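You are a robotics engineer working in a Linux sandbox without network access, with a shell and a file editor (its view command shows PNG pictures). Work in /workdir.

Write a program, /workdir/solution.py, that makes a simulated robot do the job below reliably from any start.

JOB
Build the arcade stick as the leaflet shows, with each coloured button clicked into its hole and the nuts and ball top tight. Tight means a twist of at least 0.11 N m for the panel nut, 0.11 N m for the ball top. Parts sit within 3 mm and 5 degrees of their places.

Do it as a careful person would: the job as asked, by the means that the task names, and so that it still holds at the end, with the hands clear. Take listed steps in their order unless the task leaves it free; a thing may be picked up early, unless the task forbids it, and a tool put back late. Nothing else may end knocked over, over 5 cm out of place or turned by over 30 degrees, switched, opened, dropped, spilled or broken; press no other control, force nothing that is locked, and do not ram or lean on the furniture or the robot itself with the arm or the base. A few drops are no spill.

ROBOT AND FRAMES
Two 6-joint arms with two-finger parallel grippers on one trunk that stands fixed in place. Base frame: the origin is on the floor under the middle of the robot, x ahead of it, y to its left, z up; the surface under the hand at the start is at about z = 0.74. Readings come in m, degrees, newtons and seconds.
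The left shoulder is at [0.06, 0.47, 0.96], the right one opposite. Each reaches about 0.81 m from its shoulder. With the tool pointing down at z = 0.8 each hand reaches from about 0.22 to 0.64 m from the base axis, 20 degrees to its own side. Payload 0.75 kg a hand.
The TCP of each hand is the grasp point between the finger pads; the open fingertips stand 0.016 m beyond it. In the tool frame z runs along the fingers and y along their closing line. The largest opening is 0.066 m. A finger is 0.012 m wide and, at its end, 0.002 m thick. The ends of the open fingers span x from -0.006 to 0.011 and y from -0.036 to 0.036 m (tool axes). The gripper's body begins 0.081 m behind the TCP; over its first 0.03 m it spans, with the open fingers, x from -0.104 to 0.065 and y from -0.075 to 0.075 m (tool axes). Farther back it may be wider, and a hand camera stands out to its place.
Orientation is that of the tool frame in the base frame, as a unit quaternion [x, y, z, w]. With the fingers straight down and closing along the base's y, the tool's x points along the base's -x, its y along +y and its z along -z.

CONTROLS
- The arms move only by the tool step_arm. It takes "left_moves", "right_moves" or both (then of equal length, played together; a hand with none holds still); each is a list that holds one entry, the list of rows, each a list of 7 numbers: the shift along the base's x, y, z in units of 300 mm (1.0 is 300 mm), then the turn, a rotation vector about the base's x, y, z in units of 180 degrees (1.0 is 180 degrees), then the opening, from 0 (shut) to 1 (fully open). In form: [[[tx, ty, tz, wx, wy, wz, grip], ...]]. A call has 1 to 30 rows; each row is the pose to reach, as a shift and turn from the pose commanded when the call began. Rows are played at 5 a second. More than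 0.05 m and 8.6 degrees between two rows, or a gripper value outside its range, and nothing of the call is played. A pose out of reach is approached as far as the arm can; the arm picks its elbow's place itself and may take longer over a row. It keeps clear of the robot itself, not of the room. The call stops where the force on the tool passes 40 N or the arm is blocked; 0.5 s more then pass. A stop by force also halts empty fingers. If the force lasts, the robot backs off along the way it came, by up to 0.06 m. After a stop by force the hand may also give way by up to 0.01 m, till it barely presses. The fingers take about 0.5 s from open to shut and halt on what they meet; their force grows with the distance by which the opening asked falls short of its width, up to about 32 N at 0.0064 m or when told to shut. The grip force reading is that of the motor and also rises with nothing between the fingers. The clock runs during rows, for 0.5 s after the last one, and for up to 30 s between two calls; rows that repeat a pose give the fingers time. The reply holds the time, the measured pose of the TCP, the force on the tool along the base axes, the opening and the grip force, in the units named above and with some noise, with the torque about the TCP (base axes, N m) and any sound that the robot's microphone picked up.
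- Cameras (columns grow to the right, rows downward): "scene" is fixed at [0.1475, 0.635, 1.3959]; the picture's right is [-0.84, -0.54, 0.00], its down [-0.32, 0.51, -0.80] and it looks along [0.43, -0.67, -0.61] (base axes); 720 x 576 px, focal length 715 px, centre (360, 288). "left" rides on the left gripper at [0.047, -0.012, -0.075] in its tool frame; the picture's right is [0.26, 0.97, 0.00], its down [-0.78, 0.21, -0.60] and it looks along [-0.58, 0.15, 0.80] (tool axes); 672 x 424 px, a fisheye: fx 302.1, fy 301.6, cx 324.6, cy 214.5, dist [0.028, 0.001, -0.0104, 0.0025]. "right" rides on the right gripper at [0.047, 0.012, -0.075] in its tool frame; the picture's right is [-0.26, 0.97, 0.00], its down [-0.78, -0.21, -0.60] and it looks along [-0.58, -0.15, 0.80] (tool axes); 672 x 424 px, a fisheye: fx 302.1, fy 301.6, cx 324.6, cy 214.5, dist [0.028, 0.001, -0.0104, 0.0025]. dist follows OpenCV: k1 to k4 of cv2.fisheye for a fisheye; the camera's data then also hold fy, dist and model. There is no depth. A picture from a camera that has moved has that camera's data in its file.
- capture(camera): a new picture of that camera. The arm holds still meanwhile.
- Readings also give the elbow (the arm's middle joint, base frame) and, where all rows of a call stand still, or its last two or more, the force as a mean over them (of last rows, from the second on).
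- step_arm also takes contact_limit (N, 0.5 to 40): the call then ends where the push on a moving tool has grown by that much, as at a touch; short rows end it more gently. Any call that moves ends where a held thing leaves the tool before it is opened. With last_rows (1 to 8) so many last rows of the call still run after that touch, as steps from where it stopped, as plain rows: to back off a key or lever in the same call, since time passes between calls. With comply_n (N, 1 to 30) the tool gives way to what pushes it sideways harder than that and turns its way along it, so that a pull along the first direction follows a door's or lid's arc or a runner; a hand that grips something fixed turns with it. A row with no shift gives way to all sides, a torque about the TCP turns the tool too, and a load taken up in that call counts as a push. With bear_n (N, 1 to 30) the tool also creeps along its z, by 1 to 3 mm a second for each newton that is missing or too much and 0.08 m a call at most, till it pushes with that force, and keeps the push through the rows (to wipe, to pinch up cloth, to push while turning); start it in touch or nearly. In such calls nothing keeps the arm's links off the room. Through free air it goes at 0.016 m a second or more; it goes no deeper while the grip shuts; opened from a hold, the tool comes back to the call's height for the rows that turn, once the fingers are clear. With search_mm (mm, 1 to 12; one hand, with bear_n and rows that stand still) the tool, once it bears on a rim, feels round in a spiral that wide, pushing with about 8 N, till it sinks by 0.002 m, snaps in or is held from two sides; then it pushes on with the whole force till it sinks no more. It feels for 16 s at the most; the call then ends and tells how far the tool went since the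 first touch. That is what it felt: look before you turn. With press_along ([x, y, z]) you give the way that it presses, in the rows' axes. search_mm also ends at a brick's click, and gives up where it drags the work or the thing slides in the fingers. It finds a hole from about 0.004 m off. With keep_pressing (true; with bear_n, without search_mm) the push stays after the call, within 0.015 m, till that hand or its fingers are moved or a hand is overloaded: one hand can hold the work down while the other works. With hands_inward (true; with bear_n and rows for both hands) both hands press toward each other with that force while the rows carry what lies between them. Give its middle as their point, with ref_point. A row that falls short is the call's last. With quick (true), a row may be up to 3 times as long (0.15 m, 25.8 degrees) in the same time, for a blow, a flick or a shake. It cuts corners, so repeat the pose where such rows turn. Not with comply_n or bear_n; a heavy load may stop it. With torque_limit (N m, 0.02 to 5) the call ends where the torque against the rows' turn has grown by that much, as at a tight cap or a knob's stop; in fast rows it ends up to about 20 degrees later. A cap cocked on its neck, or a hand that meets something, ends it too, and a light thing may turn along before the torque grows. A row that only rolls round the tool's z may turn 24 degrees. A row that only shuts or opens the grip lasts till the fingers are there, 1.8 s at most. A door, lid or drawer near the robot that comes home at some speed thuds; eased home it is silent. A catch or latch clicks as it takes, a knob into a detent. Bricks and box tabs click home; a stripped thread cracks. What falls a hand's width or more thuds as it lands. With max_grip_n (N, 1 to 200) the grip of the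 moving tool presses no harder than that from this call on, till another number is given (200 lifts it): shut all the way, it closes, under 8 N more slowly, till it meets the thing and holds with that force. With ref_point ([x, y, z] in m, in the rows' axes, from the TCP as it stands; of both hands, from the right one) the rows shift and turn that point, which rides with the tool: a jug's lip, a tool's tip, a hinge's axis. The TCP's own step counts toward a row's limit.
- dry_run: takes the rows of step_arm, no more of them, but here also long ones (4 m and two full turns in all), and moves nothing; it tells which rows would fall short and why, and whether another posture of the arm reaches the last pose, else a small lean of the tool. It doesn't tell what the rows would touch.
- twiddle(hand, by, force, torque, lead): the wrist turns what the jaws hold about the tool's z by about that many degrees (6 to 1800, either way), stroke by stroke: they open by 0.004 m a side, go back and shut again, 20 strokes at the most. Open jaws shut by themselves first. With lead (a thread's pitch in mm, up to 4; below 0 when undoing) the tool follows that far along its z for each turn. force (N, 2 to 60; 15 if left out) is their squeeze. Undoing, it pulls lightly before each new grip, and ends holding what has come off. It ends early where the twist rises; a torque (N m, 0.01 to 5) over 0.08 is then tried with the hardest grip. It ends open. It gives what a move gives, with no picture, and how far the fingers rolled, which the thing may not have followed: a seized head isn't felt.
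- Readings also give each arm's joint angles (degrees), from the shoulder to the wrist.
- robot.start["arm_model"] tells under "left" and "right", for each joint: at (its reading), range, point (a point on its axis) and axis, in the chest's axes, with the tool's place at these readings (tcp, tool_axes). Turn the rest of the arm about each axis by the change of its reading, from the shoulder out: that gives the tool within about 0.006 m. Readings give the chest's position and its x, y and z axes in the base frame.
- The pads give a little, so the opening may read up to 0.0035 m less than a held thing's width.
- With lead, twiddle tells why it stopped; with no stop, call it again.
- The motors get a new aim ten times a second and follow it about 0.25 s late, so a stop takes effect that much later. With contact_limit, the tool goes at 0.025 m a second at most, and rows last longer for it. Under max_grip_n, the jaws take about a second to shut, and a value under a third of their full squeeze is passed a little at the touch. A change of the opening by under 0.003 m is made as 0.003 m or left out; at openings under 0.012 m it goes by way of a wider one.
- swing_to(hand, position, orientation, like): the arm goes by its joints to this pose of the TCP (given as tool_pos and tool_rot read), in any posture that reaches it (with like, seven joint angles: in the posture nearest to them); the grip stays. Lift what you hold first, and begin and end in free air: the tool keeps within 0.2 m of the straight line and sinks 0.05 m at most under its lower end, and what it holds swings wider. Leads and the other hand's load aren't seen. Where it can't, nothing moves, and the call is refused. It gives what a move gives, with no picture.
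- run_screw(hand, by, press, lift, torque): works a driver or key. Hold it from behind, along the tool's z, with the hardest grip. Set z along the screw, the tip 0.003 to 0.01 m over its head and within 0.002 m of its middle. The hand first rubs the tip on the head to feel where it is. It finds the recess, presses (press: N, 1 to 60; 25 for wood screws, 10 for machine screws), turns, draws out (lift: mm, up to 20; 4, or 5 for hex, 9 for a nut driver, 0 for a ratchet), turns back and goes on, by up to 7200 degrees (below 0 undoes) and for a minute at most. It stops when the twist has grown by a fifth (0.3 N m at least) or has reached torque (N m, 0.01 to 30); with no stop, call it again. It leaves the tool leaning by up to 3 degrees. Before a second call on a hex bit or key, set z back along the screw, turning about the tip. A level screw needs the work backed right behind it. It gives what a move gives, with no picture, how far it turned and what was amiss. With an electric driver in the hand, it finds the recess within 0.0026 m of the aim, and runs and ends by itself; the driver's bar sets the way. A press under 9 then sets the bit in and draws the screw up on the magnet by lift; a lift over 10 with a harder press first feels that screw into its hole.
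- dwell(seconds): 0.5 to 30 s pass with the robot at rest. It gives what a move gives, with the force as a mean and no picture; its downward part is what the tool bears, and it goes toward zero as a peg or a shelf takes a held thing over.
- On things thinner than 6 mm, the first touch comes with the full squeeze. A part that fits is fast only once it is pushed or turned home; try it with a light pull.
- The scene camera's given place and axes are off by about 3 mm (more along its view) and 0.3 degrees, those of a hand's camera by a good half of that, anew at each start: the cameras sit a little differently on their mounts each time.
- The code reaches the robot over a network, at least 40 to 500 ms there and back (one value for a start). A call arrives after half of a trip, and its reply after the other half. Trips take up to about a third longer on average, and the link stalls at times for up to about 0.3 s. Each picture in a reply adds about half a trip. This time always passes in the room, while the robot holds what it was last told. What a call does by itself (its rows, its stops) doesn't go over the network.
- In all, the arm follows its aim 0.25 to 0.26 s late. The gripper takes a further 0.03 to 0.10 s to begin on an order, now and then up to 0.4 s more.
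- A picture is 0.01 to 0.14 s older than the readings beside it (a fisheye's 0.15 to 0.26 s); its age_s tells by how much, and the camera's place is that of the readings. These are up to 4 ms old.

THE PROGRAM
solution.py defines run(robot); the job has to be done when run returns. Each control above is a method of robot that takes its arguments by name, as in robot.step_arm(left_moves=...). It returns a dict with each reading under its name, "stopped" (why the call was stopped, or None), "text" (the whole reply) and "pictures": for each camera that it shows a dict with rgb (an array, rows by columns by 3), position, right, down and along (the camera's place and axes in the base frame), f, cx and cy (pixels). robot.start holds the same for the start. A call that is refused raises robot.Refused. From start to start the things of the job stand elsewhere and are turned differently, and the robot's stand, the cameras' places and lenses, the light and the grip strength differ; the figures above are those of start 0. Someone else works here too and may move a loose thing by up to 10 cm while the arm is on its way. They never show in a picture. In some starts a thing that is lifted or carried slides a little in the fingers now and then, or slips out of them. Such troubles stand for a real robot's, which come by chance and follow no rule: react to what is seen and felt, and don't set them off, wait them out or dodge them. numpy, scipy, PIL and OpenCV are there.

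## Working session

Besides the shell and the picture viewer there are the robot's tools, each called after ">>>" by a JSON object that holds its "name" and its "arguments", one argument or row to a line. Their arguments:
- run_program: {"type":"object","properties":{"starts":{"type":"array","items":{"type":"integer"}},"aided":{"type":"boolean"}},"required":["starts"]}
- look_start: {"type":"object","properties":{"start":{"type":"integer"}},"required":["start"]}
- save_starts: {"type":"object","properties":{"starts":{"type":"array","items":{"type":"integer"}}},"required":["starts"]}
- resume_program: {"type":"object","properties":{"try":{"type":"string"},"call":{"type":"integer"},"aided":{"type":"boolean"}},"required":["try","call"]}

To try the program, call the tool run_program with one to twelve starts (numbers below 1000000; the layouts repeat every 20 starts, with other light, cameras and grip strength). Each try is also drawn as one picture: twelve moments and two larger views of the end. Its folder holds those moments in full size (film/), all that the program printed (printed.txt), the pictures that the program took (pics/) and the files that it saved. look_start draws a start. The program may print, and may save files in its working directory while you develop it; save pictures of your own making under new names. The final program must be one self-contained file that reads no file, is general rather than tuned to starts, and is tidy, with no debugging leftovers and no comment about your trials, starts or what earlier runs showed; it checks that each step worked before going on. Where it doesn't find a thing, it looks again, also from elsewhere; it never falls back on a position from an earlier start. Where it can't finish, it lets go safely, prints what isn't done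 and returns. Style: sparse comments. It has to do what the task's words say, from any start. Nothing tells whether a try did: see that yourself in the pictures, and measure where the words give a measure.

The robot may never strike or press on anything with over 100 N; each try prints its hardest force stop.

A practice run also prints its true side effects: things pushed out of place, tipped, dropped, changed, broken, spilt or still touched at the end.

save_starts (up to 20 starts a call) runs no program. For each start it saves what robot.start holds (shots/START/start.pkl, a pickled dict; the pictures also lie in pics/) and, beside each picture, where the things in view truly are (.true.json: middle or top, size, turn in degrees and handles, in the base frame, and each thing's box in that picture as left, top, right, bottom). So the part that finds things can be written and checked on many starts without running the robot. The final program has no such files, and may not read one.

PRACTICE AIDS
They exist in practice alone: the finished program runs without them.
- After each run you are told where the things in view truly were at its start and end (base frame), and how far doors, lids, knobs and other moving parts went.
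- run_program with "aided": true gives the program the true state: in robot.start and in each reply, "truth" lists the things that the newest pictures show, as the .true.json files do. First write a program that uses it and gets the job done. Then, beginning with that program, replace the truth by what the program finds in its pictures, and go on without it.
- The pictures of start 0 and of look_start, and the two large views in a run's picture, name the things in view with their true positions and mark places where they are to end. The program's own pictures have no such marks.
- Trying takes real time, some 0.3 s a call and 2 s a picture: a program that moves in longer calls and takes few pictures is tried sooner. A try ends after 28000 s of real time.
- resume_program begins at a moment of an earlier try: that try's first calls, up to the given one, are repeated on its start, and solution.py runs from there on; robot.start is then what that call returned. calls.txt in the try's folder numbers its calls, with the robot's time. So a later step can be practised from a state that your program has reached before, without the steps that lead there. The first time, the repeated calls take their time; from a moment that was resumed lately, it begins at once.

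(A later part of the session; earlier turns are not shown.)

```bash
cd /workdir/dev; ls src; wc -l src/*.py; cat mk.sh; cat ed.py; cat src/a_geom.py
```

```text
a_geom.py
b_arm.py
c_kit.py
d_plan.py
e_find.py
f_cell.py
g_job.py
h_run.py
  493 src/a_geom.py
  315 src/b_arm.py
  156 src/c_kit.py
  159 src/d_plan.py
  155 src/e_find.py
  238 src/f_cell.py
  460 src/g_job.py
   15 src/h_run.py
 1991 total
#!/bin/bash
cd /workdir/dev; cat src/[a-x]_*.py > lib.py; cat lib.py harness.py "$@" > /workdir/solution.py; echo "def note(*a): pass" >> lib.py
if [ -n "$CK" ]; then python3 -c "
import base64,zlib,sys,pickle
b=open('/workdir/runs/$CK','rb').read(); print('resume at call',pickle.loads(b)[0],file=sys.stderr); print('CK =',base64.b64encode(zlib.compress(b)))" >> /workdir/solution.py; fi
python3 -m py_compile /workdir/solution.py
def sub(p, *pairs):
    p='/workdir/dev/src/'+p; s=open(p).read()
    for a,b in zip(pairs[::2],pairs[1::2]):
        assert s.count(a)==1,(s.count(a),a)
        s=s.replace(a,b)
    open(p,'w').write(s)
def func(p,name,new):
    import re
    p='/workdir/dev/src/'+p; s=open(p).read()
    m=re.search(r'^( *)def '+name+r'\(.*?(?=^\1(?:def |@)|^\S|\Z)',s,re.S|re.M) if re.search(r'^ +def '+name+r'\(',s,re.M) else re.search(r'^()(?:def|class) '+name+r'[(:].*?\n(?=^\S|\Z)',s,re.S|re.M)
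    tail=m.group(0)[len(m.group(0).rstrip('\n')):]
    open(p,'w').write(s[:m.start()]+new.strip('\n')+tail+s[m.end():] if new else s[:m.start()]+s[m.end():])
"""Builds the arcade stick. Poses are in the base frame; the kit's own measures are from the floor under the case's middle."""
import collections
import contextlib
import copy
import functools
import itertools

import cv2
import numpy as np
from scipy import ndimage
from scipy.linalg import block_diag
from scipy.spatial.transform import Rotation

MM = 1e-3
DEG = np.pi / 180
EX, EY, EZ = np.eye(3)
norm = np.linalg.norm


class Trouble(Exception):
    """A step did not work out."""


def rot(v):
    return cv2.Rodrigues(np.asarray(v, float))[0]


def rotvec(R):
    return Rotation.from_matrix(R).as_rotvec()


def unit(v):
    return v / np.maximum(norm(v, axis=-1, keepdims=True), 1e-12)


def frame(p=(0, 0, 0), R=np.eye(3)):
    T = np.eye(4)
    T[:3, :3], T[:3, 3] = R, p
    return T


def inv(T):
    return frame(-T[:3, :3].T @ T[:3, 3], T[:3, :3].T)


def apply(T, P):
    return np.asarray(P) @ T[:3, :3].T + T[:3, 3]


def moved(T, d, pivot=None):
    """T shifted by d[:3] and turned by d[3:] about the pivot, its own origin if none is given."""
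    pivot = T[:3, 3] if pivot is None else pivot
    R = rot(d[3:])
    return frame(pivot + d[:3] + R @ (T[:3, 3] - pivot), R @ T[:3, :3])


def shifted(T, v):
    return frame(T[:3, 3] + v, T[:3, :3])


def gap(A, B):
    return np.r_[A[:3, 3] - B[:3, 3], rotvec(A[:3, :3] @ B[:3, :3].T)]


def angle(a, b):
    return np.arccos(np.clip(unit(a) @ unit(b), -1, 1))


def wrap(a, period=2 * np.pi):
    return (a + period / 2) % period - period / 2


def heading(v):
    return np.arctan2(v[1], v[0])


def level(a):
    return np.array([np.cos(a), np.sin(a), 0.0])


def spread(shift, turn):
    """Covariance of a pose from its deviations in mm and degrees."""
    return np.diag(np.r_[np.broadcast_to(shift, 3) * MM, np.broadcast_to(turn, 3) * DEG] ** 2 + 1e-12)


class View:
    """A picture with its lens and its camera's pose."""

    GAIN = 30000

    def __init__(self, picture, pose):
        self.rgb, self.pose = picture['rgb'], pose
        self.focal = np.array([picture['f'], picture.get('fy', picture['f'])])
        self.centre = np.array([picture['cx'], picture['cy']])
        self.dist = picture['dist'] if picture.get('model') == 'fisheye' else None
        smooth = cv2.GaussianBlur(self.rgb.astype(np.float32) / 255, (0, 0), 0.8) ** 0.8
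        self.slopes = [cv2.Sobel(smooth, cv2.CV_32F, k, 1 - k, scale=self.GAIN / 8).astype(np.int16) for k in (1, 0)]
        self.free = np.zeros(self.rgb.shape[:2], bool)
        self.free[3:-3, 3:-3] = True
        if self.dist is not None:
            v, u = np.indices(self.free.shape)
            self.free &= np.hypot(u - self.centre[0], v - self.centre[1]) < 325
        self.maps = {}

    @property
    def eye(self):
        return self.pose[:3, 3]

    def bend(self, t):
        (k1, k2, k3, k4), s = self.dist, t * t
        return 1 + s * (k1 + s * (k2 + s * (k3 + s * k4)))

    def project(self, P):
        q = (np.asarray(P) - self.eye) @ self.pose[:3, :3]
        if self.dist is None:
            return q[..., :2] / np.maximum(q[..., 2:], 1e-3) * self.focal + self.centre
        r = np.sqrt(q[..., 0] ** 2 + q[..., 1] ** 2 + 1e-18)
        t = np.arctan2(r, q[..., 2])
        return q[..., :2] * (t * self.bend(np.minimum(t, 1.4)) / r)[..., None] * self.focal + self.centre

    def ray(self, uv):
        m = (np.asarray(uv, float) - self.centre) / self.focal
        if self.dist is None:
            return unit(np.concatenate([m, np.ones_like(m[..., :1])], -1)) @ self.pose[:3, :3].T
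        t = bent = norm(m, axis=-1, keepdims=True)
        for _ in range(5):
            t = bent / self.bend(t)
        return np.concatenate([unit(m) * np.sin(t), np.cos(t)], -1) @ self.pose[:3, :3].T

    def hit(self, uv, z):
        d = self.ray(uv)
        return self.eye + d * ((z - self.eye[2]) / d[..., 2:])

    def shows(self, uv):
        h, w = self.free.shape
        i = np.round(uv).astype(int)
        return self.free[np.clip(i[..., 1], 0, h - 1), np.clip(i[..., 0], 0, w - 1)]

    @staticmethod
    def sample(image, uv):
        grid = uv.reshape(-1, uv.shape[-2], 2).astype(np.float32)
        return cv2.remap(image, grid, None, cv2.INTER_LINEAR).reshape(uv.shape[:-1] + image.shape[2:])

    def normals(self, P, T):
        uv = self.project(P)
        t = unit(self.project(P + T * 1e-4) - uv)
        return uv, np.stack([t[..., 1], -t[..., 0]], -1)

    def flow(self, P, pivot):
        """How the points move in the picture as their body shifts and turns about the pivot."""
        steps = [np.broadcast_to(e, P.shape) for e in np.eye(3)] + [np.cross(e, P - pivot) for e in np.eye(3)]
        return np.moveaxis(self.project(P + 1e-5 * np.array(steps)) - self.project(P), 0, -1) / 1e-5

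    def edge_field(self):
        """For each pixel: how clear an edge it is on, and twice the angle of that edge's normal."""
        gx, gy = (g.astype(np.float32) / self.GAIN for g in self.slopes)
        xx, yy, xy = (np.einsum('ijk,ijk->ij', a, b) for a, b in ((gx, gx), (gy, gy), (gx, gy)))
        return np.clip((np.sqrt(xx + yy) - 0.008) / 0.045, 0, 1) * self.free, np.arctan2(2 * xy, xx - yy)

    def edge_maps(self, blur):
        """For eight directions, how much edge there is around each pixel; at half the size for a wide blur."""
        if blur not in self.maps:
            size, way = self.edge_field()
            maps = [size * np.square(np.square(np.maximum(np.cos(way - np.float32(k * np.pi / 4)), 0))) for k in range(8)]
            if blur >= 2:
                maps = [cv2.resize(m, None, fx=0.5, fy=0.5, interpolation=cv2.INTER_AREA) for m in maps]
            maps = np.array([cv2.GaussianBlur(m, (0, 0), blur / 2 if blur >= 2 else blur) for m in maps])
            self.maps[blur] = (maps - 0.7 * maps.mean(0)).astype(np.float16)
        return self.maps[blur]

    def edge_score(self, uv, n, blur):
        """How well edges with these normals show at these pixels."""
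        maps = self.edge_maps(blur)
        i = (uv + 0.5).astype(np.int32) >> int(blur >= 2)
        way = np.round(np.arctan2(n[..., 1], n[..., 0]) / (np.pi / 8)).astype(int) % 8
        return maps[way, np.clip(i[..., 1], 0, maps.shape[1] - 1), np.clip(i[..., 0], 0, maps.shape[2] - 1)].astype(np.float32)

    def peaks(self, uv, n, reach):
        """Along each normal, at every half pixel: the exact place of an edge there, and its strength."""
        o = np.arange(-reach - 0.5, reach + 0.51, 0.5)
        line = uv[:, None] + o[:, None] * n[:, None]
        gx, gy = (self.sample(g, line) / self.GAIN for g in self.slopes)
        nx, ny = n[:, 0, None, None], n[:, 1, None, None]
        across, along = norm(gx * nx + gy * ny, axis=2), norm(gx * ny - gy * nx, axis=2)
        a, b, c = across[:, :-2], across[:, 1:-1], across[:, 2:]
        peak = (b >= a) & (b > c) & (b > 1.5 * along[:, 1:-1]) & (b > 0.01)
        return o[1:-1] + peak * 0.25 * (a - c) / np.minimum(a - 2 * b + c, -1e-9), peak * b

    def find_edges(self, uv, n, reach):
        """Distance to the likeliest edge along each normal, and its weight."""
        off, size = self.peaks(uv, n, reach)
        best = np.arange(len(uv)), (np.sqrt(np.minimum(size, 0.12)) * np.exp(-0.5 * (off / (0.6 * reach)) ** 2)).argmax(1)
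        return off[best], np.minimum(size[best] / 0.04, 1)


class Shape:
    """Edges, round sides and solid blocks of a body. Sizes are given in mm."""

    step = 1.2

    def __init__(self):
        self.P, self.T, self.W = np.zeros((0, 3)), np.zeros((0, 3)), np.zeros(0)
        self.boxes, self.drums, self.sides, self.balls = [], [], [], []

    def add(self, P, T, weight):
        self.P, self.T = np.vstack([self.P, P * MM]), np.vstack([self.T, np.broadcast_to(T, P.shape)])
        self.W = np.r_[self.W, np.full(len(P), weight)]

    def line(self, a, b, weight=1.0):
        a, b = np.array(a, float), np.array(b, float)
        n = max(2, int(norm(b - a) / self.step))
        self.add(a + (b - a) * ((np.arange(n) + 0.5) / n)[:, None], unit(b - a), weight)

    def loop(self, corners, z, weight=1.0):
        for a, b in zip(corners, corners[1:] + corners[:1]):
            self.line((*a, z), (*b, z), weight)

    def circle(self, centre, r, weight=1.0, start=0.0, span=2 * np.pi):
        n = max(int(1.6 * span), int(r * span / self.step))
        a = start + span * (np.arange(n) + 0.5) / n
        self.add(np.array(centre) + r * np.c_[np.cos(a), np.sin(a), 0 * a], np.c_[-np.sin(a), np.cos(a), 0 * a], weight)

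    def outline(self, x, y, z, r=0.0, weight=1.0):
        for k in range(2):
            self.line((x[k], y[0] + r, z), (x[k], y[1] - r, z), weight)
            self.line((x[0] + r, y[k], z), (x[1] - r, y[k], z), weight)
        if r > 2:
            for k, c in enumerate([(x[1] - r, y[1] - r), (x[0] + r, y[1] - r), (x[0] + r, y[0] + r), (x[1] - r, y[0] + r)]):
                self.circle((*c, z), r, weight, k * np.pi / 2, np.pi / 2)

    def solid(self, x, y, z):
        self.boxes.append(np.sort(np.array([x, y, z], float)).T * MM)

    def box(self, x, y, z, weight=1.0):
        self.solid(x, y, z)
        for h in z:
            self.outline(x, y, h, 0, weight)
        for c in itertools.product(x, y):
            self.line((*c, z[0]), (*c, z[1]), weight)

    def drum(self, r, z, at=(0, 0), rims=(1.0, 1.0), weight=1.0):
        self.drums.append(np.array([*at, r, *z]) * MM)
        if weight:
            self.sides.append((self.drums[-1], weight))
        for h, w in zip(z, rims):
            if w:
                self.circle((*at, h), r, w)

    def bounds(self):
        corners = self.boxes + [[(x - r, y - r, z0), (x + r, y + r, z1)] for x, y, r, z0, z1 in self.drums]
        corners = np.vstack(corners + [[centre - r, centre + r] for centre, r in self.balls])
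        return corners.min(0), corners.max(0)

    def edges(self, eye):
        """Points, tangents and weights of the edges, with the outlines of round parts as the eye sees them."""
        P, T, W = [self.P], [self.T], [self.W]
        for (x, y, r, z0, z1), weight in self.sides:
            d = eye[:2] - (x, y)
            if norm(d) > 1.2 * r:
                n = max(1, int((z1 - z0) / MM / self.step))
                for a in heading(d) + np.array([-1, 1]) * np.arccos(r / norm(d)):
                    P.append(r * level(a) + np.c_[np.full(n, x), np.full(n, y), z0 + (z1 - z0) * (np.arange(n) + 0.5) / n])
                    T.append(np.tile(EZ, (n, 1)))
                    W.append(np.full(n, weight))
        for centre, r in self.balls:
            d = eye - centre
            e1 = unit(np.cross(d, (0.3, 0.5, 0.1)))
            e2, a, k = np.cross(unit(d), e1), np.arange(90)[:, None] * np.pi / 45, r * r / (d @ d)
            P.append(centre + k * d + r * np.sqrt(1 - k) * (np.cos(a) * e1 + np.sin(a) * e2))
            T.append(np.cos(a) * e2 - np.sin(a) * e1)
            W.append(np.ones(90))
        return np.vstack(P), np.vstack(T), np.concatenate(W)

    def hides(self, P, eye, grow=-0.3 * MM):
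        """Which points lie behind the solids."""
        d = (eye - P)[:, None] + 1e-12
        hidden = np.zeros(len(P), bool)
        if self.boxes:
            B = np.array(self.boxes)
            a, b = (B[:, 0] - grow - P[:, None]) / d, (B[:, 1] + grow - P[:, None]) / d
            hidden |= (np.maximum(np.minimum(a, b).max(2), 0) < np.minimum(np.maximum(a, b).min(2), 1)).any(1)
        if self.drums:
            x, y, r, z0, z1 = np.array(self.drums).T
            px, py, dd = P[:, :1] - x, P[:, 1:2] - y, (d[..., :2] ** 2).sum(2)
            mid = -(px * d[..., 0] + py * d[..., 1]) / dd
            half = np.sqrt(np.maximum(mid ** 2 - (px ** 2 + py ** 2 - (r + grow) ** 2) / dd, 0))
            a, b = (z0 - grow - P[:, 2:]) / d[..., 2], (z1 + grow - P[:, 2:]) / d[..., 2]
            first = np.maximum(np.maximum(np.minimum(a, b), mid - half), 0)
            hidden |= (first < np.minimum(np.minimum(np.maximum(a, b), mid + half), 1)).any(1)
        for centre, r in self.balls:
            t = np.clip(((centre - P) * d[:, 0]).sum(1) / (d[:, 0] ** 2).sum(1), 0, 1)
            hidden |= norm(P + t[:, None] * d[:, 0] - centre, axis=1) < r + grow
        return hidden

    def skin(self):
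        """Some points on the outside."""
        P = np.vstack([self.edges(eye)[0] for eye in np.eye(3)])
        return P[::max(1, len(P) // 250)]

    def distance(self, P):
        """Distance of each point from the solids, below zero inside."""
        best = np.full(len(P), 1.0)
        parts = []
        if self.boxes:
            B = np.array(self.boxes)
            parts.append(np.maximum(B[:, 0] - P[:, None], P[:, None] - B[:, 1]))
        if self.drums:
            x, y, r, z0, z1 = np.array(self.drums).T
            parts.append(np.stack([np.hypot(P[:, :1] - x, P[:, 1:2] - y) - r, np.maximum(z0 - P[:, 2:], P[:, 2:] - z1)], -1))
        for out in parts:
            best = np.minimum(best, (norm(np.maximum(out, 0), axis=2) + np.minimum(out.max(2), 0)).min(1))
        for centre, r in self.balls:
            best = np.minimum(best, norm(P - centre, axis=1) - r)
        return best


class Thing:
    def __init__(self, kind, shape, pose, colour=None):
        self.kind, self.shape, self.pose, self.colour = kind, shape, pose, colour
        self.fitted = self.checked = False

    @property
    def at(self):
        return self.pose[:3, 3]

    @property
    def axis(self):
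        return self.pose[:3, 2]

    @property
    def name(self):
        return f'{self.colour} button' if self.kind == 'button' else self.kind

    @property
    def tilt(self):
        return angle(self.axis, EZ)

    @property
    def middle(self):
        return apply(self.pose, sum(self.shape.bounds) / 2)

    @property
    def size(self):
        return (self.shape.bounds[1] - self.shape.bounds[0]).max()

    def distance(self, P):
        return self.shape.distance(apply(inv(self.pose), P))

    def hides(self, P, eye, grow):
        back = inv(self.pose)
        return self.shape.hides(apply(back, P), apply(back, eye), grow)

    def put(self, pose):
        other = copy.copy(self)
        other.pose = pose
        return other


def seen_edges(view, things, others=()):
    """The edges of the things that neither they, the others nor the fingers hide."""
    parts = []
    for thing in things:
        P, T, W = thing.shape.edges(apply(inv(thing.pose), view.eye))
        parts.append((apply(thing.pose, P), T @ thing.pose[:3, :3].T, W))
    P, T, W = (np.concatenate(x) for x in zip(*parts))
    uv = view.project(P)
    length = np.cumsum(np.minimum(norm(view.project(P + T * Shape.step * MM) - uv, axis=1) / 4, 1))
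    keep = np.nonzero(view.shows(uv) & (np.diff(np.floor(length), prepend=0) > 0))[0]
    for group, grow in ((things, -0.3 * MM), (others, 0.7 * MM)):
        for thing in group:
            keep = keep[~thing.hides(P[keep], view.eye, grow)]
    return P[keep], T[keep], W[keep]


class Fit:
    """The motion d about a pivot that lays model edges on those of the pictures; each picture may slip by `slack` pixels."""

    def __init__(self, views, sets, pivot, cov, d, reaches, slack=1e-3):
        self.pivot, slips = pivot, np.eye(len(views))
        prior, x = block_diag(np.linalg.inv(cov), np.eye(2 * len(views)) / slack ** 2), np.r_[d, np.zeros(2 * len(views))]
        for reach in reaches:
            motion, rows = moved(np.eye(4), x[:6], pivot), []
            for view, (P, T, W), own in zip(views, sets, slips):
                P = apply(motion, P)
                uv, n = view.normals(P, T @ motion[:3, :3].T)
                off, w = view.find_edges(uv + own @ x[6:].reshape(-1, 2), n, reach)
                rows.append((np.c_[np.einsum('ij,ijk->ik', n, view.flow(P, pivot + x[:3])), np.kron(own, n)], off, w * W, W))
            J, off, w, W = (np.concatenate(column) for column in zip(*rows))
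            step = 0 * x
            for scale in (0.5, 0.35, 0.3):
                soft = w / (1 + ((off - J @ step) / (scale * reach)) ** 2) ** 2
                info = (J.T * soft) @ J
                step = np.linalg.solve(info + prior, (J.T * soft) @ off - prior @ x)
            x = x + step
        self.d, self.info, self.cov, self.count = x[:6], info[:6, :6], np.linalg.inv(info + prior)[:6, :6], W.sum()
        self.matched = (w * np.exp(-((off - J @ step) / 0.9) ** 2)).sum()
        self.share = self.matched / self.count
        self.merit = self.matched - 0.5 * x @ prior @ x
        self.unbiased = self.d + np.linalg.solve(self.info + np.linalg.inv(spread(30, 10)), prior[:6] @ x)


def guesses(views, sets, pivot, cov, count):
    """The likeliest motions on a grid over the directions in which the picture is most in doubt."""
    sizes, axes = np.linalg.eigh(cov)
    root = axes * np.sqrt(np.maximum(sizes, 0))
    thin = max(1, sum(len(s[0]) for s in sets) // 350)
    data = [(view, *view.normals(P[::thin], T[::thin]), view.flow(P[::thin], pivot), W[::thin])
            for view, (P, T, W) in zip(views, sets)]
    A = np.vstack([np.einsum('ij,ijk->ik', n, flow) for _, _, n, flow, _ in data]) @ root
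    _, pixels, ways = np.linalg.svd(A / np.sqrt(len(A)), full_matrices=False)
    for step in (1.5, 2.5, 4.0, 6.0):
        halves = (2.7 * pixels[:4] / step + 0.5).astype(int)
        if np.prod(2 * halves + 1) < 9000:
            break
    grid = np.stack(np.meshgrid(*[np.arange(-h, h + 1) for h in halves], indexing='ij'), -1) * step / pixels[:4]
    D = grid @ ways[:4] @ root.T
    score = sum(view.edge_score(uv + (D @ flow.reshape(-1, 6).T).reshape(D.shape[:-1] + (-1, 2)), n, max(1.5, 0.8 * step)) @ W
                for view, uv, n, flow, W in data)
    score = score * np.exp(-0.015 * (grid ** 2).sum(-1))
    peak = score == ndimage.maximum_filter(score, 3)
    return D[peak][np.argsort(-score[peak])[:count]], step


def rivals(views, sets, pivot, cov, d, count=160, reach=16):
    """The best of many quick fits that start from around d."""
    motion, prior, rows = moved(np.eye(4), d, pivot), np.linalg.inv(cov), []
    thin = max(1, sum(len(s[0]) for s in sets) // 300)
    for view, (P, T, W) in zip(views, sets):
        P = apply(motion, P[::thin])
        uv, n = view.normals(P, T[::thin] @ motion[:3, :3].T)
        rows.append((np.einsum('ij,ijk->ik', n, view.flow(P, pivot + d[:3])), *view.peaks(uv, n, reach), thin * W[::thin]))
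    J, off, size, W = (np.concatenate(x) for x in zip(*rows))
    size, outer, points = np.minimum(size / 0.04, 1), (J[:, :, None] * J[:, None]).reshape(-1, 36), np.arange(len(J))
    root = np.linalg.cholesky(np.linalg.inv(J.T @ J / len(J) / 5 ** 2 + prior))
    D = np.random.default_rng(0).normal(size=(count, 6)) @ root.T
    for blur in (2.5, 1.7, 1.1, 0.7):
        mass, pull = (ndimage.gaussian_filter1d(x, 2 * blur, mode='constant') * 5 * blur for x in (size, size * off))
        pull = pull / (mass + 1e-9)
        for _ in range(3):
            at = points, np.clip(np.round(2 * (D @ J.T + reach)).astype(int), 0, 4 * reach)
            w = W * np.minimum(mass[at], 1)
            D = np.linalg.solve((w @ outer).reshape(-1, 6, 6) + prior, ((w * pull[at]) @ J - prior @ d)[..., None])[..., 0]
    merit = w.sum(1) - 0.5 * (((d + D) @ prior) * (d + D)).sum(1)
    best = []
    for k in np.argsort(-merit)[:30]:
        if all(np.abs(J @ (D[k] - other)).max() > 2 for other in best):
            best.append(D[k])
    return d + np.array(best[:3])


def align(views, things, cov, others=(), pivot=None, tries=3):
    """Fits things, as one rigid body, to the pictures; None where too little of them is in view."""
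    pivot = things[0].at if pivot is None else pivot

    def edges(d):
        there = [t.put(moved(t.pose, d, pivot)) for t in things]
        back = inv(moved(np.eye(4), d, pivot))
        found = [(v, seen_edges(v, there, others)) for v in views]
        found = [(v, (apply(back, P), T @ back[:3, :3].T, W)) for v, (P, T, W) in found if len(P) > 5]
        return tuple(zip(*found)) if sum(len(s[0]) for _, s in found) > 15 else None

    def best_of(starts, reaches):
        return max((Fit(*data, pivot, cov, d, reaches) for d in starts), key=lambda f: f.merit)

    data = edges(np.zeros(6))
    if data is None:
        return None
    starts, step = guesses(*data, pivot, cov, tries)
    best = best_of(starts, (2 * step + 1, step + 2, 3, 2))
    for _ in range(3):
        data = edges(best.d)
        if data is None:
            return None
        last = Fit(*data, pivot, cov, best.d, (3, 2, 2))
        best = best_of(rivals(*data, pivot, cov, last.d), (3, 2, 2))
        if best.merit < 1.02 * last.merit:
            return max(best, last, key=lambda f: f.merit)
    return best


def scan(views, things, offsets, blur, count):
    """How well the things' edges show when they are shifted by each offset, and how much edge is in view."""
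    score, weight = np.zeros(len(offsets)), 0.0
    for view in views:
        P, T, W = seen_edges(view, things)
        thin = max(1, len(P) // count)
        if len(P) > 3:
            P, T, W = P[::thin], T[::thin], W[::thin] * thin
            score += view.edge_score(view.project(P + offsets[:, None]), view.normals(P, T)[1], blur) @ W
            weight += W.sum()
    return score, weight
```

```bash
cd /workdir/dev; cat src/b_arm.py
```

```text
FINGER = np.array([(16, -1.5, 8.3, 0, 2.1), (-15, -13, 15.5, 3, 15.5), (-30, -18.5, 22.5, 4.6, 21),
                   (-42, -25.5, 32.5, 5, 24), (-58, -23.5, 29.5, 5, 25), (-78, -20.5, 25.5, 5, 25)]) * MM
MOUNT = frame((0.047, 0.012, -0.075), rot(EZ * 14.85 * DEG) @ rot(EY * -36.63 * DEG) @ rot(EZ * 90 * DEG))
LIMITS = np.array([(-100, 150), (-90, 67.5), (24, 160), (-160, 160), (12, 121), (-171, 171)]) * DEG
OPEN = 0.066


def finger_corners(width, side):
    return np.array([[(x, side * (y + width / 2), z) for x in (x0, x1) for y in (y0, y1)] for z, x0, x1, y0, y1 in FINGER])


def finger_shape(width):
    shape, w = Shape(), width / MM / 2
    for s in (1, -1):
        shape.line((5.25, s * w, 16), (-0.15, s * w, 16), 2.0)
        shape.line((8.65, s * (w + 2.9), 14.1), (14.55, s * (w + 15.5), -15))
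        shape.line((-2.05, s * (w + 0.15), 14.2), (-18.05, s * (w + 4.6), -30))
    return shape


def tool_turn(way, lean, roll=0.0):
    """Tool axes for fingers that lean from straight down toward the heading; with no roll the camera is under them."""
    return rot(EZ * way) @ rot(EY * (np.pi - lean)) @ rot(EZ * roll)


class Arm:
    """One arm: its kinematics, what pictures have taught about its errors, and moves that allow for its friction."""

    PRIOR = np.r_[np.array([1.0, 1.0, 1.0, 2.5, 2.5, 2.5]) * DEG, 7 * MM, 7 * MM, 4 * MM, [0.4 * DEG] * 2, [1 * MM] * 3, [0.2 * DEG] * 3]
    LOCAL = spread(0.6, 0.15)
    # What one push on the case may add to the variance of its place, and so to that of every pose found from it.
    CREEP = spread((0.7, 0.7, 0), (0, 0, 0.15))
    # A moving joint trails its aim by the sag, and by the band against its way.
    SAG = np.array([0, -1.3, -0.35, 0, -0.15, 0]) * DEG
    BAND = np.array([0.17, 0.92, 0.36, 0.1, 0.12, 0.13]) * DEG
    TRIM = np.repeat([7 * MM, 1.5 * DEG], 3)
    EXTRA = np.array([0.05, 0.6, 0.15, 0.2, 0.2, 0.2]) * DEG

    def __init__(self, robot, name):
        self.robot, self.name = robot, name
        self.side = 1 if name == 'right' else -1
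        self.signs = np.array([self.side, 1, 1, self.side, 1, self.side])
        model = robot.start['arm_model'][name]
        shoulder, elbow, wrist = (np.array(model['point'][k]) for k in (1, 3, 5))
        self.shoulder = shoulder + np.round(robot.start['chest position'], 3)
        self.links = norm(elbow - shoulder), norm(wrist - elbow), norm(model['tcp'] - wrist)
        out = level(self.side * model['at'][0] * DEG)
        self.crook = np.arctan2((elbow - shoulder) @ out, (elbow - shoulder)[2]) - model['at'][1] * DEG
        mirror = np.diag([1.0, self.side, 1, 1])
        self.mount = mirror @ MOUNT @ np.diag([self.side, 1.0, 1, 1])
        self.offsets, self.seen, self.creep, self.shunned = np.zeros(6), [], 0.0, []
        self.solve()
        self.sag, self.band = self.SAG.copy(), self.BAND.copy()
        self.opening, self.held, self.grip, self.grasp, self.heard = OPEN, None, None, None, ''
        self.trim, self.trims, self.trimmed_at = np.zeros(6), 0, np.zeros(6)
        self.read(robot.start)
        self.aim, self.adrift = self.forward(self.q)[0], False

    def forward(self, q):
        """Tool pose and Jacobian."""
        yaw = rot(EZ * q[0])
        fore = yaw @ rot(EY * (q[1] + q[2]))
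        elbow = self.shoulder + self.links[0] * yaw @ (np.sin(q[1] + self.crook), 0, np.cos(q[1] + self.crook))
        wrist = elbow + self.links[1] * fore[:, 2]
        hand = fore @ rot(EZ * q[3]) @ rot(EY * q[4])
        tcp = wrist + self.links[2] * hand[:, 2]
        axes = np.array([EZ, yaw[:, 1], yaw[:, 1], fore[:, 2], hand[:, 1], hand[:, 2]])
        places = np.array([self.shoulder, self.shoulder, elbow, wrist, wrist, wrist])
        return frame(tcp, hand @ rot(EZ * q[5])), np.vstack([np.cross(axes, tcp - places).T, axes.T])

    def inverse(self, T):
        a, b, c = self.links
        w = T[:3, 3] - c * T[:3, 2] - self.shoulder
        d = min(norm(w), a + b - 1e-5)
        upper = angle(w, EZ) - np.arccos(np.clip((a * a + d * d - b * b) / (2 * a * d), -1, 1))
        fore = upper + np.pi - np.arccos(np.clip((a * a + b * b - d * d) / (2 * a * b), -1, 1))
        R = (rot(EZ * heading(w)) @ rot(EY * fore)).T @ T[:3, :3]
        return np.array([heading(w), upper - self.crook, fore - upper + self.crook, np.arctan2(R[1, 2], R[0, 2]),
                         np.arccos(np.clip(R[2, 2], -1, 1)), np.arctan2(R[2, 1], -R[2, 0])])

    def room(self, T):
        """How far the joints stay from their limits."""
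        q = self.inverse(T) - self.offsets
        return np.minimum(q - LIMITS[:, 0], LIMITS[:, 1] - q).min()

    def reaches(self, T):
        if self.room(T) < -3 * DEG:
            raise Trouble(f'the {self.name} hand does not reach that far')

    def basis(self, q):
        """The modelled pose, and how each of the arm's unknown errors would move it."""
        T, J = self.forward(q + self.offsets)
        tips = [np.r_[np.cross(e, T[:3, 3] - self.shoulder), e] for e in (EX, EY)]
        return T, np.c_[J, np.eye(6)[:, :3], np.transpose(tips), np.kron(np.eye(2), T[:3, :3])]

    def nearness(self, q):
        return np.array([np.exp(-0.5 * (norm(q - s[0]) / 0.3) ** 2) for s in self.seen])

    def solve(self):
        """Gaussian regression of the tool poses seen in pictures on the joint readings."""
        n = len(self.seen)
        self.theta, self.alpha, self.creeps = np.zeros(len(self.PRIOR)), np.zeros((n, 6)), np.array([s[3] for s in self.seen])
        for _ in range(2 if n else 0):
            poses, F = zip(*[self.basis(q) for q, *_ in self.seen])
            self.F = np.vstack(F)
            mean = np.r_[-self.offsets, self.theta[6:] * 0]
            y = np.concatenate([gap(s[1], T) for s, T in zip(self.seen, poses)]) - self.F @ mean
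            K = (self.F * self.PRIOR ** 2) @ self.F.T + np.kron([self.nearness(s[0]) for s in self.seen], self.LOCAL)
            K += np.kron(np.minimum.outer(self.creeps, self.creeps), self.CREEP)
            for i, s in enumerate(self.seen):
                K[6 * i:6 * i + 6, 6 * i:6 * i + 6] += s[2] + spread(0.15, 0.03) * min(n - i, 6)
            self.gain = np.linalg.inv(K)
            self.alpha = (self.gain @ y).reshape(n, 6)
            self.theta = mean + self.PRIOR ** 2 * (self.F.T @ self.alpha.ravel())
            self.offsets = self.offsets + self.theta[:6]
            self.theta[:6] = 0

    def learn(self, pose, cov):
        self.seen = [s for s in self.seen if norm(s[0] - self.q) > 0.03 or np.trace(s[2]) < 0.3 * np.trace(cov)]
        self.seen.append((self.q.copy(), pose, cov, self.creep))
        if len(self.seen) > 60:
            self.seen.pop(int(np.argmax([self.nearness(s[0]).sum() for s in self.seen[:-12]])))
        self.solve()
        odd = [a @ np.linalg.solve(self.gain[6 * i:6 * i + 6, 6 * i:6 * i + 6], a) for i, a in enumerate(self.alpha)]
        if len(odd) > 4 and max(odd[:-1]) > max(30, odd[-1]):
            note('odd', np.argmax(odd[:-1]), max(odd[:-1]))
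            self.seen.pop(int(np.argmax(odd[:-1])))
            self.solve()

    def error(self, q):
        T, F = self.basis(q)
        return T, F @ self.theta + self.LOCAL @ (self.nearness(q) @ self.alpha) + self.CREEP @ (self.creeps @ self.alpha)

    def doubt(self):
        F = self.basis(self.q)[1]
        cov = (F * self.PRIOR ** 2) @ F.T + self.LOCAL + self.creep * self.CREEP
        if self.seen:
            k = (F * self.PRIOR ** 2) @ self.F.T + np.kron(self.nearness(self.q), self.LOCAL) + np.kron(self.creeps, self.CREEP)
            cov = cov - k @ self.gain @ k.T
        return cov + spread(0.4, 0.1)

    @property
    def pose(self):
        return moved(*self.error(self.q))

    @property
    def at(self):
        return self.pose[:3, 3]

    def joints(self, T):
        """The readings at which the tool truly stands at T."""
        q = self.inverse(T) - self.offsets
        for _ in range(2):
            q = self.inverse(moved(T, -self.error(q)[1])) - self.offsets
        return q

    def read(self, reply):
        self.reply = reply
        name = self.name
        q = np.delete(reply[name + '_joint angles'], 2) * self.signs * DEG
        told = frame(reply[name + '_tool_pos'], Rotation.from_quat(reply[name + '_tool_rot']).as_matrix())
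        T, J = self.forward(q)
        weight = np.linalg.inv(spread(0.05, 0.05))
        self.q = q + np.linalg.solve(J.T @ weight @ J + np.eye(6) / (0.035 * DEG) ** 2, J.T @ weight @ gap(told, T))
        self.width = reply[name + '_gripper_width']
        self.force = np.array(reply.get(name + '_mean force', reply[name + '_wrist_force']))
        self.torque = np.array(reply[name + '_ft_torque'])
        if self.held:
            self.held.pose = self.pose @ self.grasp

    def send(self, aims, width=None, **options):
        """Plays the commanded poses, adding rows where a step is too long."""
        rows, last = [], self.aim
        self.opening = self.opening if width is None else width
        for T in aims:
            d = gap(T, last)
            n = int(max(norm(d[:3]) / 0.047, norm(d[3:]) / (8.3 * DEG))) + 1
            rows += [moved(last, d * k / n) for k in range(1, n + 1)]
            last = T
        while rows:
            part, rows = rows[:30], rows[30:]
            moves = [[*(gap(T, self.aim) / np.repeat([0.3, np.pi], 3)).tolist(), float(np.clip(self.opening / OPEN, 0, 1))] for T in part]
            try:
                reply = self.robot.step_arm(**{self.name + '_moves': [moves]}, **options)
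            except self.robot.Refused as refusal:
                raise Trouble(f'the {self.name} hand may not go there: {refusal}') from None
            self.aim = part[-1]
            self.read(reply)
            self.heard += reply.get('heard') or ''
            if reply['stopped'] or 'out of reach' in reply['text']:
                self.shunned.append(self.inverse(aims[-1]))
                self.aim, self.adrift = self.forward(self.q)[0] if reply['stopped'] else self.drive(self.q, 0), True
                raise Trouble(f"the {self.name} hand did not get through: {reply['stopped'] or 'out of reach'}")

    def drive(self, q, way):
        """The command that brings the joints to q when they come the given ways."""
        return self.forward(q + (self.sag + self.band * way) * self.burden(q))[0]

    def burden(self, q):
        """The shoulder's sag and band grow with the lever of the arm's weight."""
        lever = 0.53 * np.sin(q[1] + self.crook) + 0.32 * np.sin(q[1] + q[2]) + 0.15 * np.sin(q[1] + q[2] + q[4] * np.cos(q[3]))
        return np.array([1, (0.1 + lever) / 0.9, 1, 1, 1, 1])

    def follow(self, path, width=None, rest=True, free=True, wait=False, **options):
        """Leads the joints along a path at the edge of their friction bands; at rest they are left in the middle."""
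        aims, way = [self.aim] * 2 * wait, np.zeros(6)
        for q, last in zip(path, [self.q] + list(path)):
            way = np.clip(way + (q - last) / (0.02 * DEG), -1, 1)
            aims.append(self.drive(q, way))
        far = np.abs(path[-1] - self.q) > 1.5 * DEG
        self.send(aims + aims[-1:] * 2 + [self.drive(path[-1], 0)] * rest, width, **options)
        if free:
            miss = far * np.clip(path[-1] - self.q, -0.5 * DEG, 0.5 * DEG)
            self.sag += 0.15 * miss
            self.band = np.maximum(self.band + 0.1 * miss * way, 0.5 * self.BAND)

    def settle(self, T, within=0.4 * MM, points=((0, 0, 0),), tries=5):
        """Comes down to T again and again along one short way, trimmed by the misses, till the points on the tool are there."""
        self.reaches(T)
        q = self.joints(T)
        lead = 5 * MM * EZ + 1.5 * MM * level(q[0] + np.pi / 2)
        way = np.sign(q - self.joints(shifted(T, lead)))
        if norm(q - self.trimmed_at) > 0.08:
            self.trim, self.trims = np.zeros(6), 0
        self.trimmed_at = q
        for k in range(tries):
            aim = moved(self.drive(q, way), self.trim)
            back = self.forward(self.inverse(shifted(aim, lead)) - way * (2 * self.band * self.burden(q) + self.EXTRA))[0]
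            self.send([back, back] + [shifted(aim, lead * s) for s in (1, 0.6, 0.25, 0, 0)])
            miss, off = gap(T, self.pose), apply(T, points) - apply(self.pose, points)
            note('settle', k, mmdeg(miss), off.mean(0) * 1e3)
            if norm(miss[:3]) > 12 * MM:
                break
            self.trims += 1
            self.trim = np.clip(self.trim + miss * max(0.3, 1 / self.trims), -self.TRIM, self.TRIM)
            if norm(off[:, :2], axis=1).max() < within and abs(miss[2]) < 1.5 * MM and norm(miss[3:]) < 1 * DEG:
                return True
        return False

    def nudged(self, d, pivot=None):
        """The command that moves the tool by d from where the last one took it, its joints going on the ways they came."""
        return self.forward(self.inverse(self.aim) + self.joints(moved(self.pose, d, pivot)) - self.joints(self.pose))[0]

    def sink(self, z, give=3 * MM, step=4 * MM):
        """Lowers a settled tool to the height z, or till it lags by `give`; tells how far above z it stays."""
        lag = 0
        while self.at[2] - z > 0.5 * MM and lag < give:
            before = self.at[2]
            drop = np.clip(before - z, MM, step)
            self.send([self.nudged(np.r_[-drop * s * EZ, 0, 0, 0]) for s in (0.5, 1, 1)])
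            lag = 0.85 * lag + drop - (before - self.at[2])
            note('sink', self.at * 1e3, 'lag %.1f' % (lag * 1e3), self.force)
        return self.at[2] - z

    def line(self, T, speed, start=None):
        start = self.pose if start is None else start
        d = gap(T, start)
        n = int(max(norm(d[:3]) / speed / 0.2, norm(d[3:]) / (6 * DEG))) + 1
        ease = [k / n for k in range(1, n)] + ([1 - 0.3 / n] if n > 1 else []) + [1]
        return [self.joints(moved(start, d * s)) for s in ease]

    def move(self, T, speed=0.1, **options):
        self.follow(self.line(T, speed), **options)

    def arc(self, T, start):
        """A path by the joints; for free air."""
        start = self.joints(start)
        d = self.joints(T) - start
        n = int(max(np.abs(d * (2.5, 2.5, 1.5, 1, 1, 1)).max() / (7 * DEG), 1)) + 1
        return [start + d * (0.5 * s + 0.25 - 0.25 * np.cos(np.pi * s)) for s in np.arange(1, n + 1) / n]

    def within_reach(self, T):
        """T, drawn toward the shoulder as far as the elbow needs."""
        wrist = T[:3, 3] - self.links[2] * T[:3, 2] - self.shoulder
        return shifted(T, -unit(wrist * (1, 1, 0)) * max(0, norm(wrist) - 0.588) * 1.05)

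    def jaws(self, width, force=None, rows=2):
        self.send([self.aim] * rows, width, **({'max_grip_n': force} if force else {}))

    def take_over(self, T):
        """An absolute move, after which the commanded pose is known exactly."""
        like = np.insert(self.inverse(T) * self.signs / DEG, 2, 0).tolist()
        self.adrift = False
        with contextlib.suppress(self.robot.Refused):
            self.read(self.robot.swing_to(hand=self.name, position=T[:3, 3].tolist(),
                                          orientation=Rotation.from_matrix(T[:3, :3]).as_quat().tolist(), like=like))
            self.aim = T

    def picture(self):
        return self.robot.capture(camera=self.name)['pictures'][self.name]

    def view(self):
        view = View(self.picture(), self.pose @ self.mount)
        view.tool, view.width = self.pose, self.width
        mask = np.zeros(view.free.shape, np.uint8)
        for side in (1, -1):
            corners = apply(view.tool, finger_corners(self.width, side))
            for V in np.concatenate([corners[:-1], corners[1:]], 1):
                between = V[:, None, None] + (V[:, None] - V[:, None, None]) * np.linspace(0, 1, 4)[:, None]
                cv2.fillConvexPoly(mask, cv2.convexHull(np.round(view.project(between.reshape(-1, 3))).astype(np.int32)), 1)
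        view.free &= cv2.dilate(mask, np.ones((7, 7), np.uint8)) == 0
        return view

    def find_mount(self, shots):
        """Fits the camera's place on the hand to the fingertips in (picture, opening) shots."""
        views = [View(picture, self.mount) for picture, _ in shots]
        sets = [finger_shape(width).edges(EZ) for _, width in shots]
        pivot, cov = self.mount[:3, 3], spread(2.0, 0.15)
        starts, step = guesses(views, sets, pivot, cov, 4)
        fit = max((Fit(views, sets, pivot, cov, d, (6, 4, 3, 2, 2)) for d in starts), key=lambda f: f.merit)
        if fit.share > 0.4:
            self.mount = inv(moved(np.eye(4), fit.d, pivot)) @ self.mount
        return fit
```

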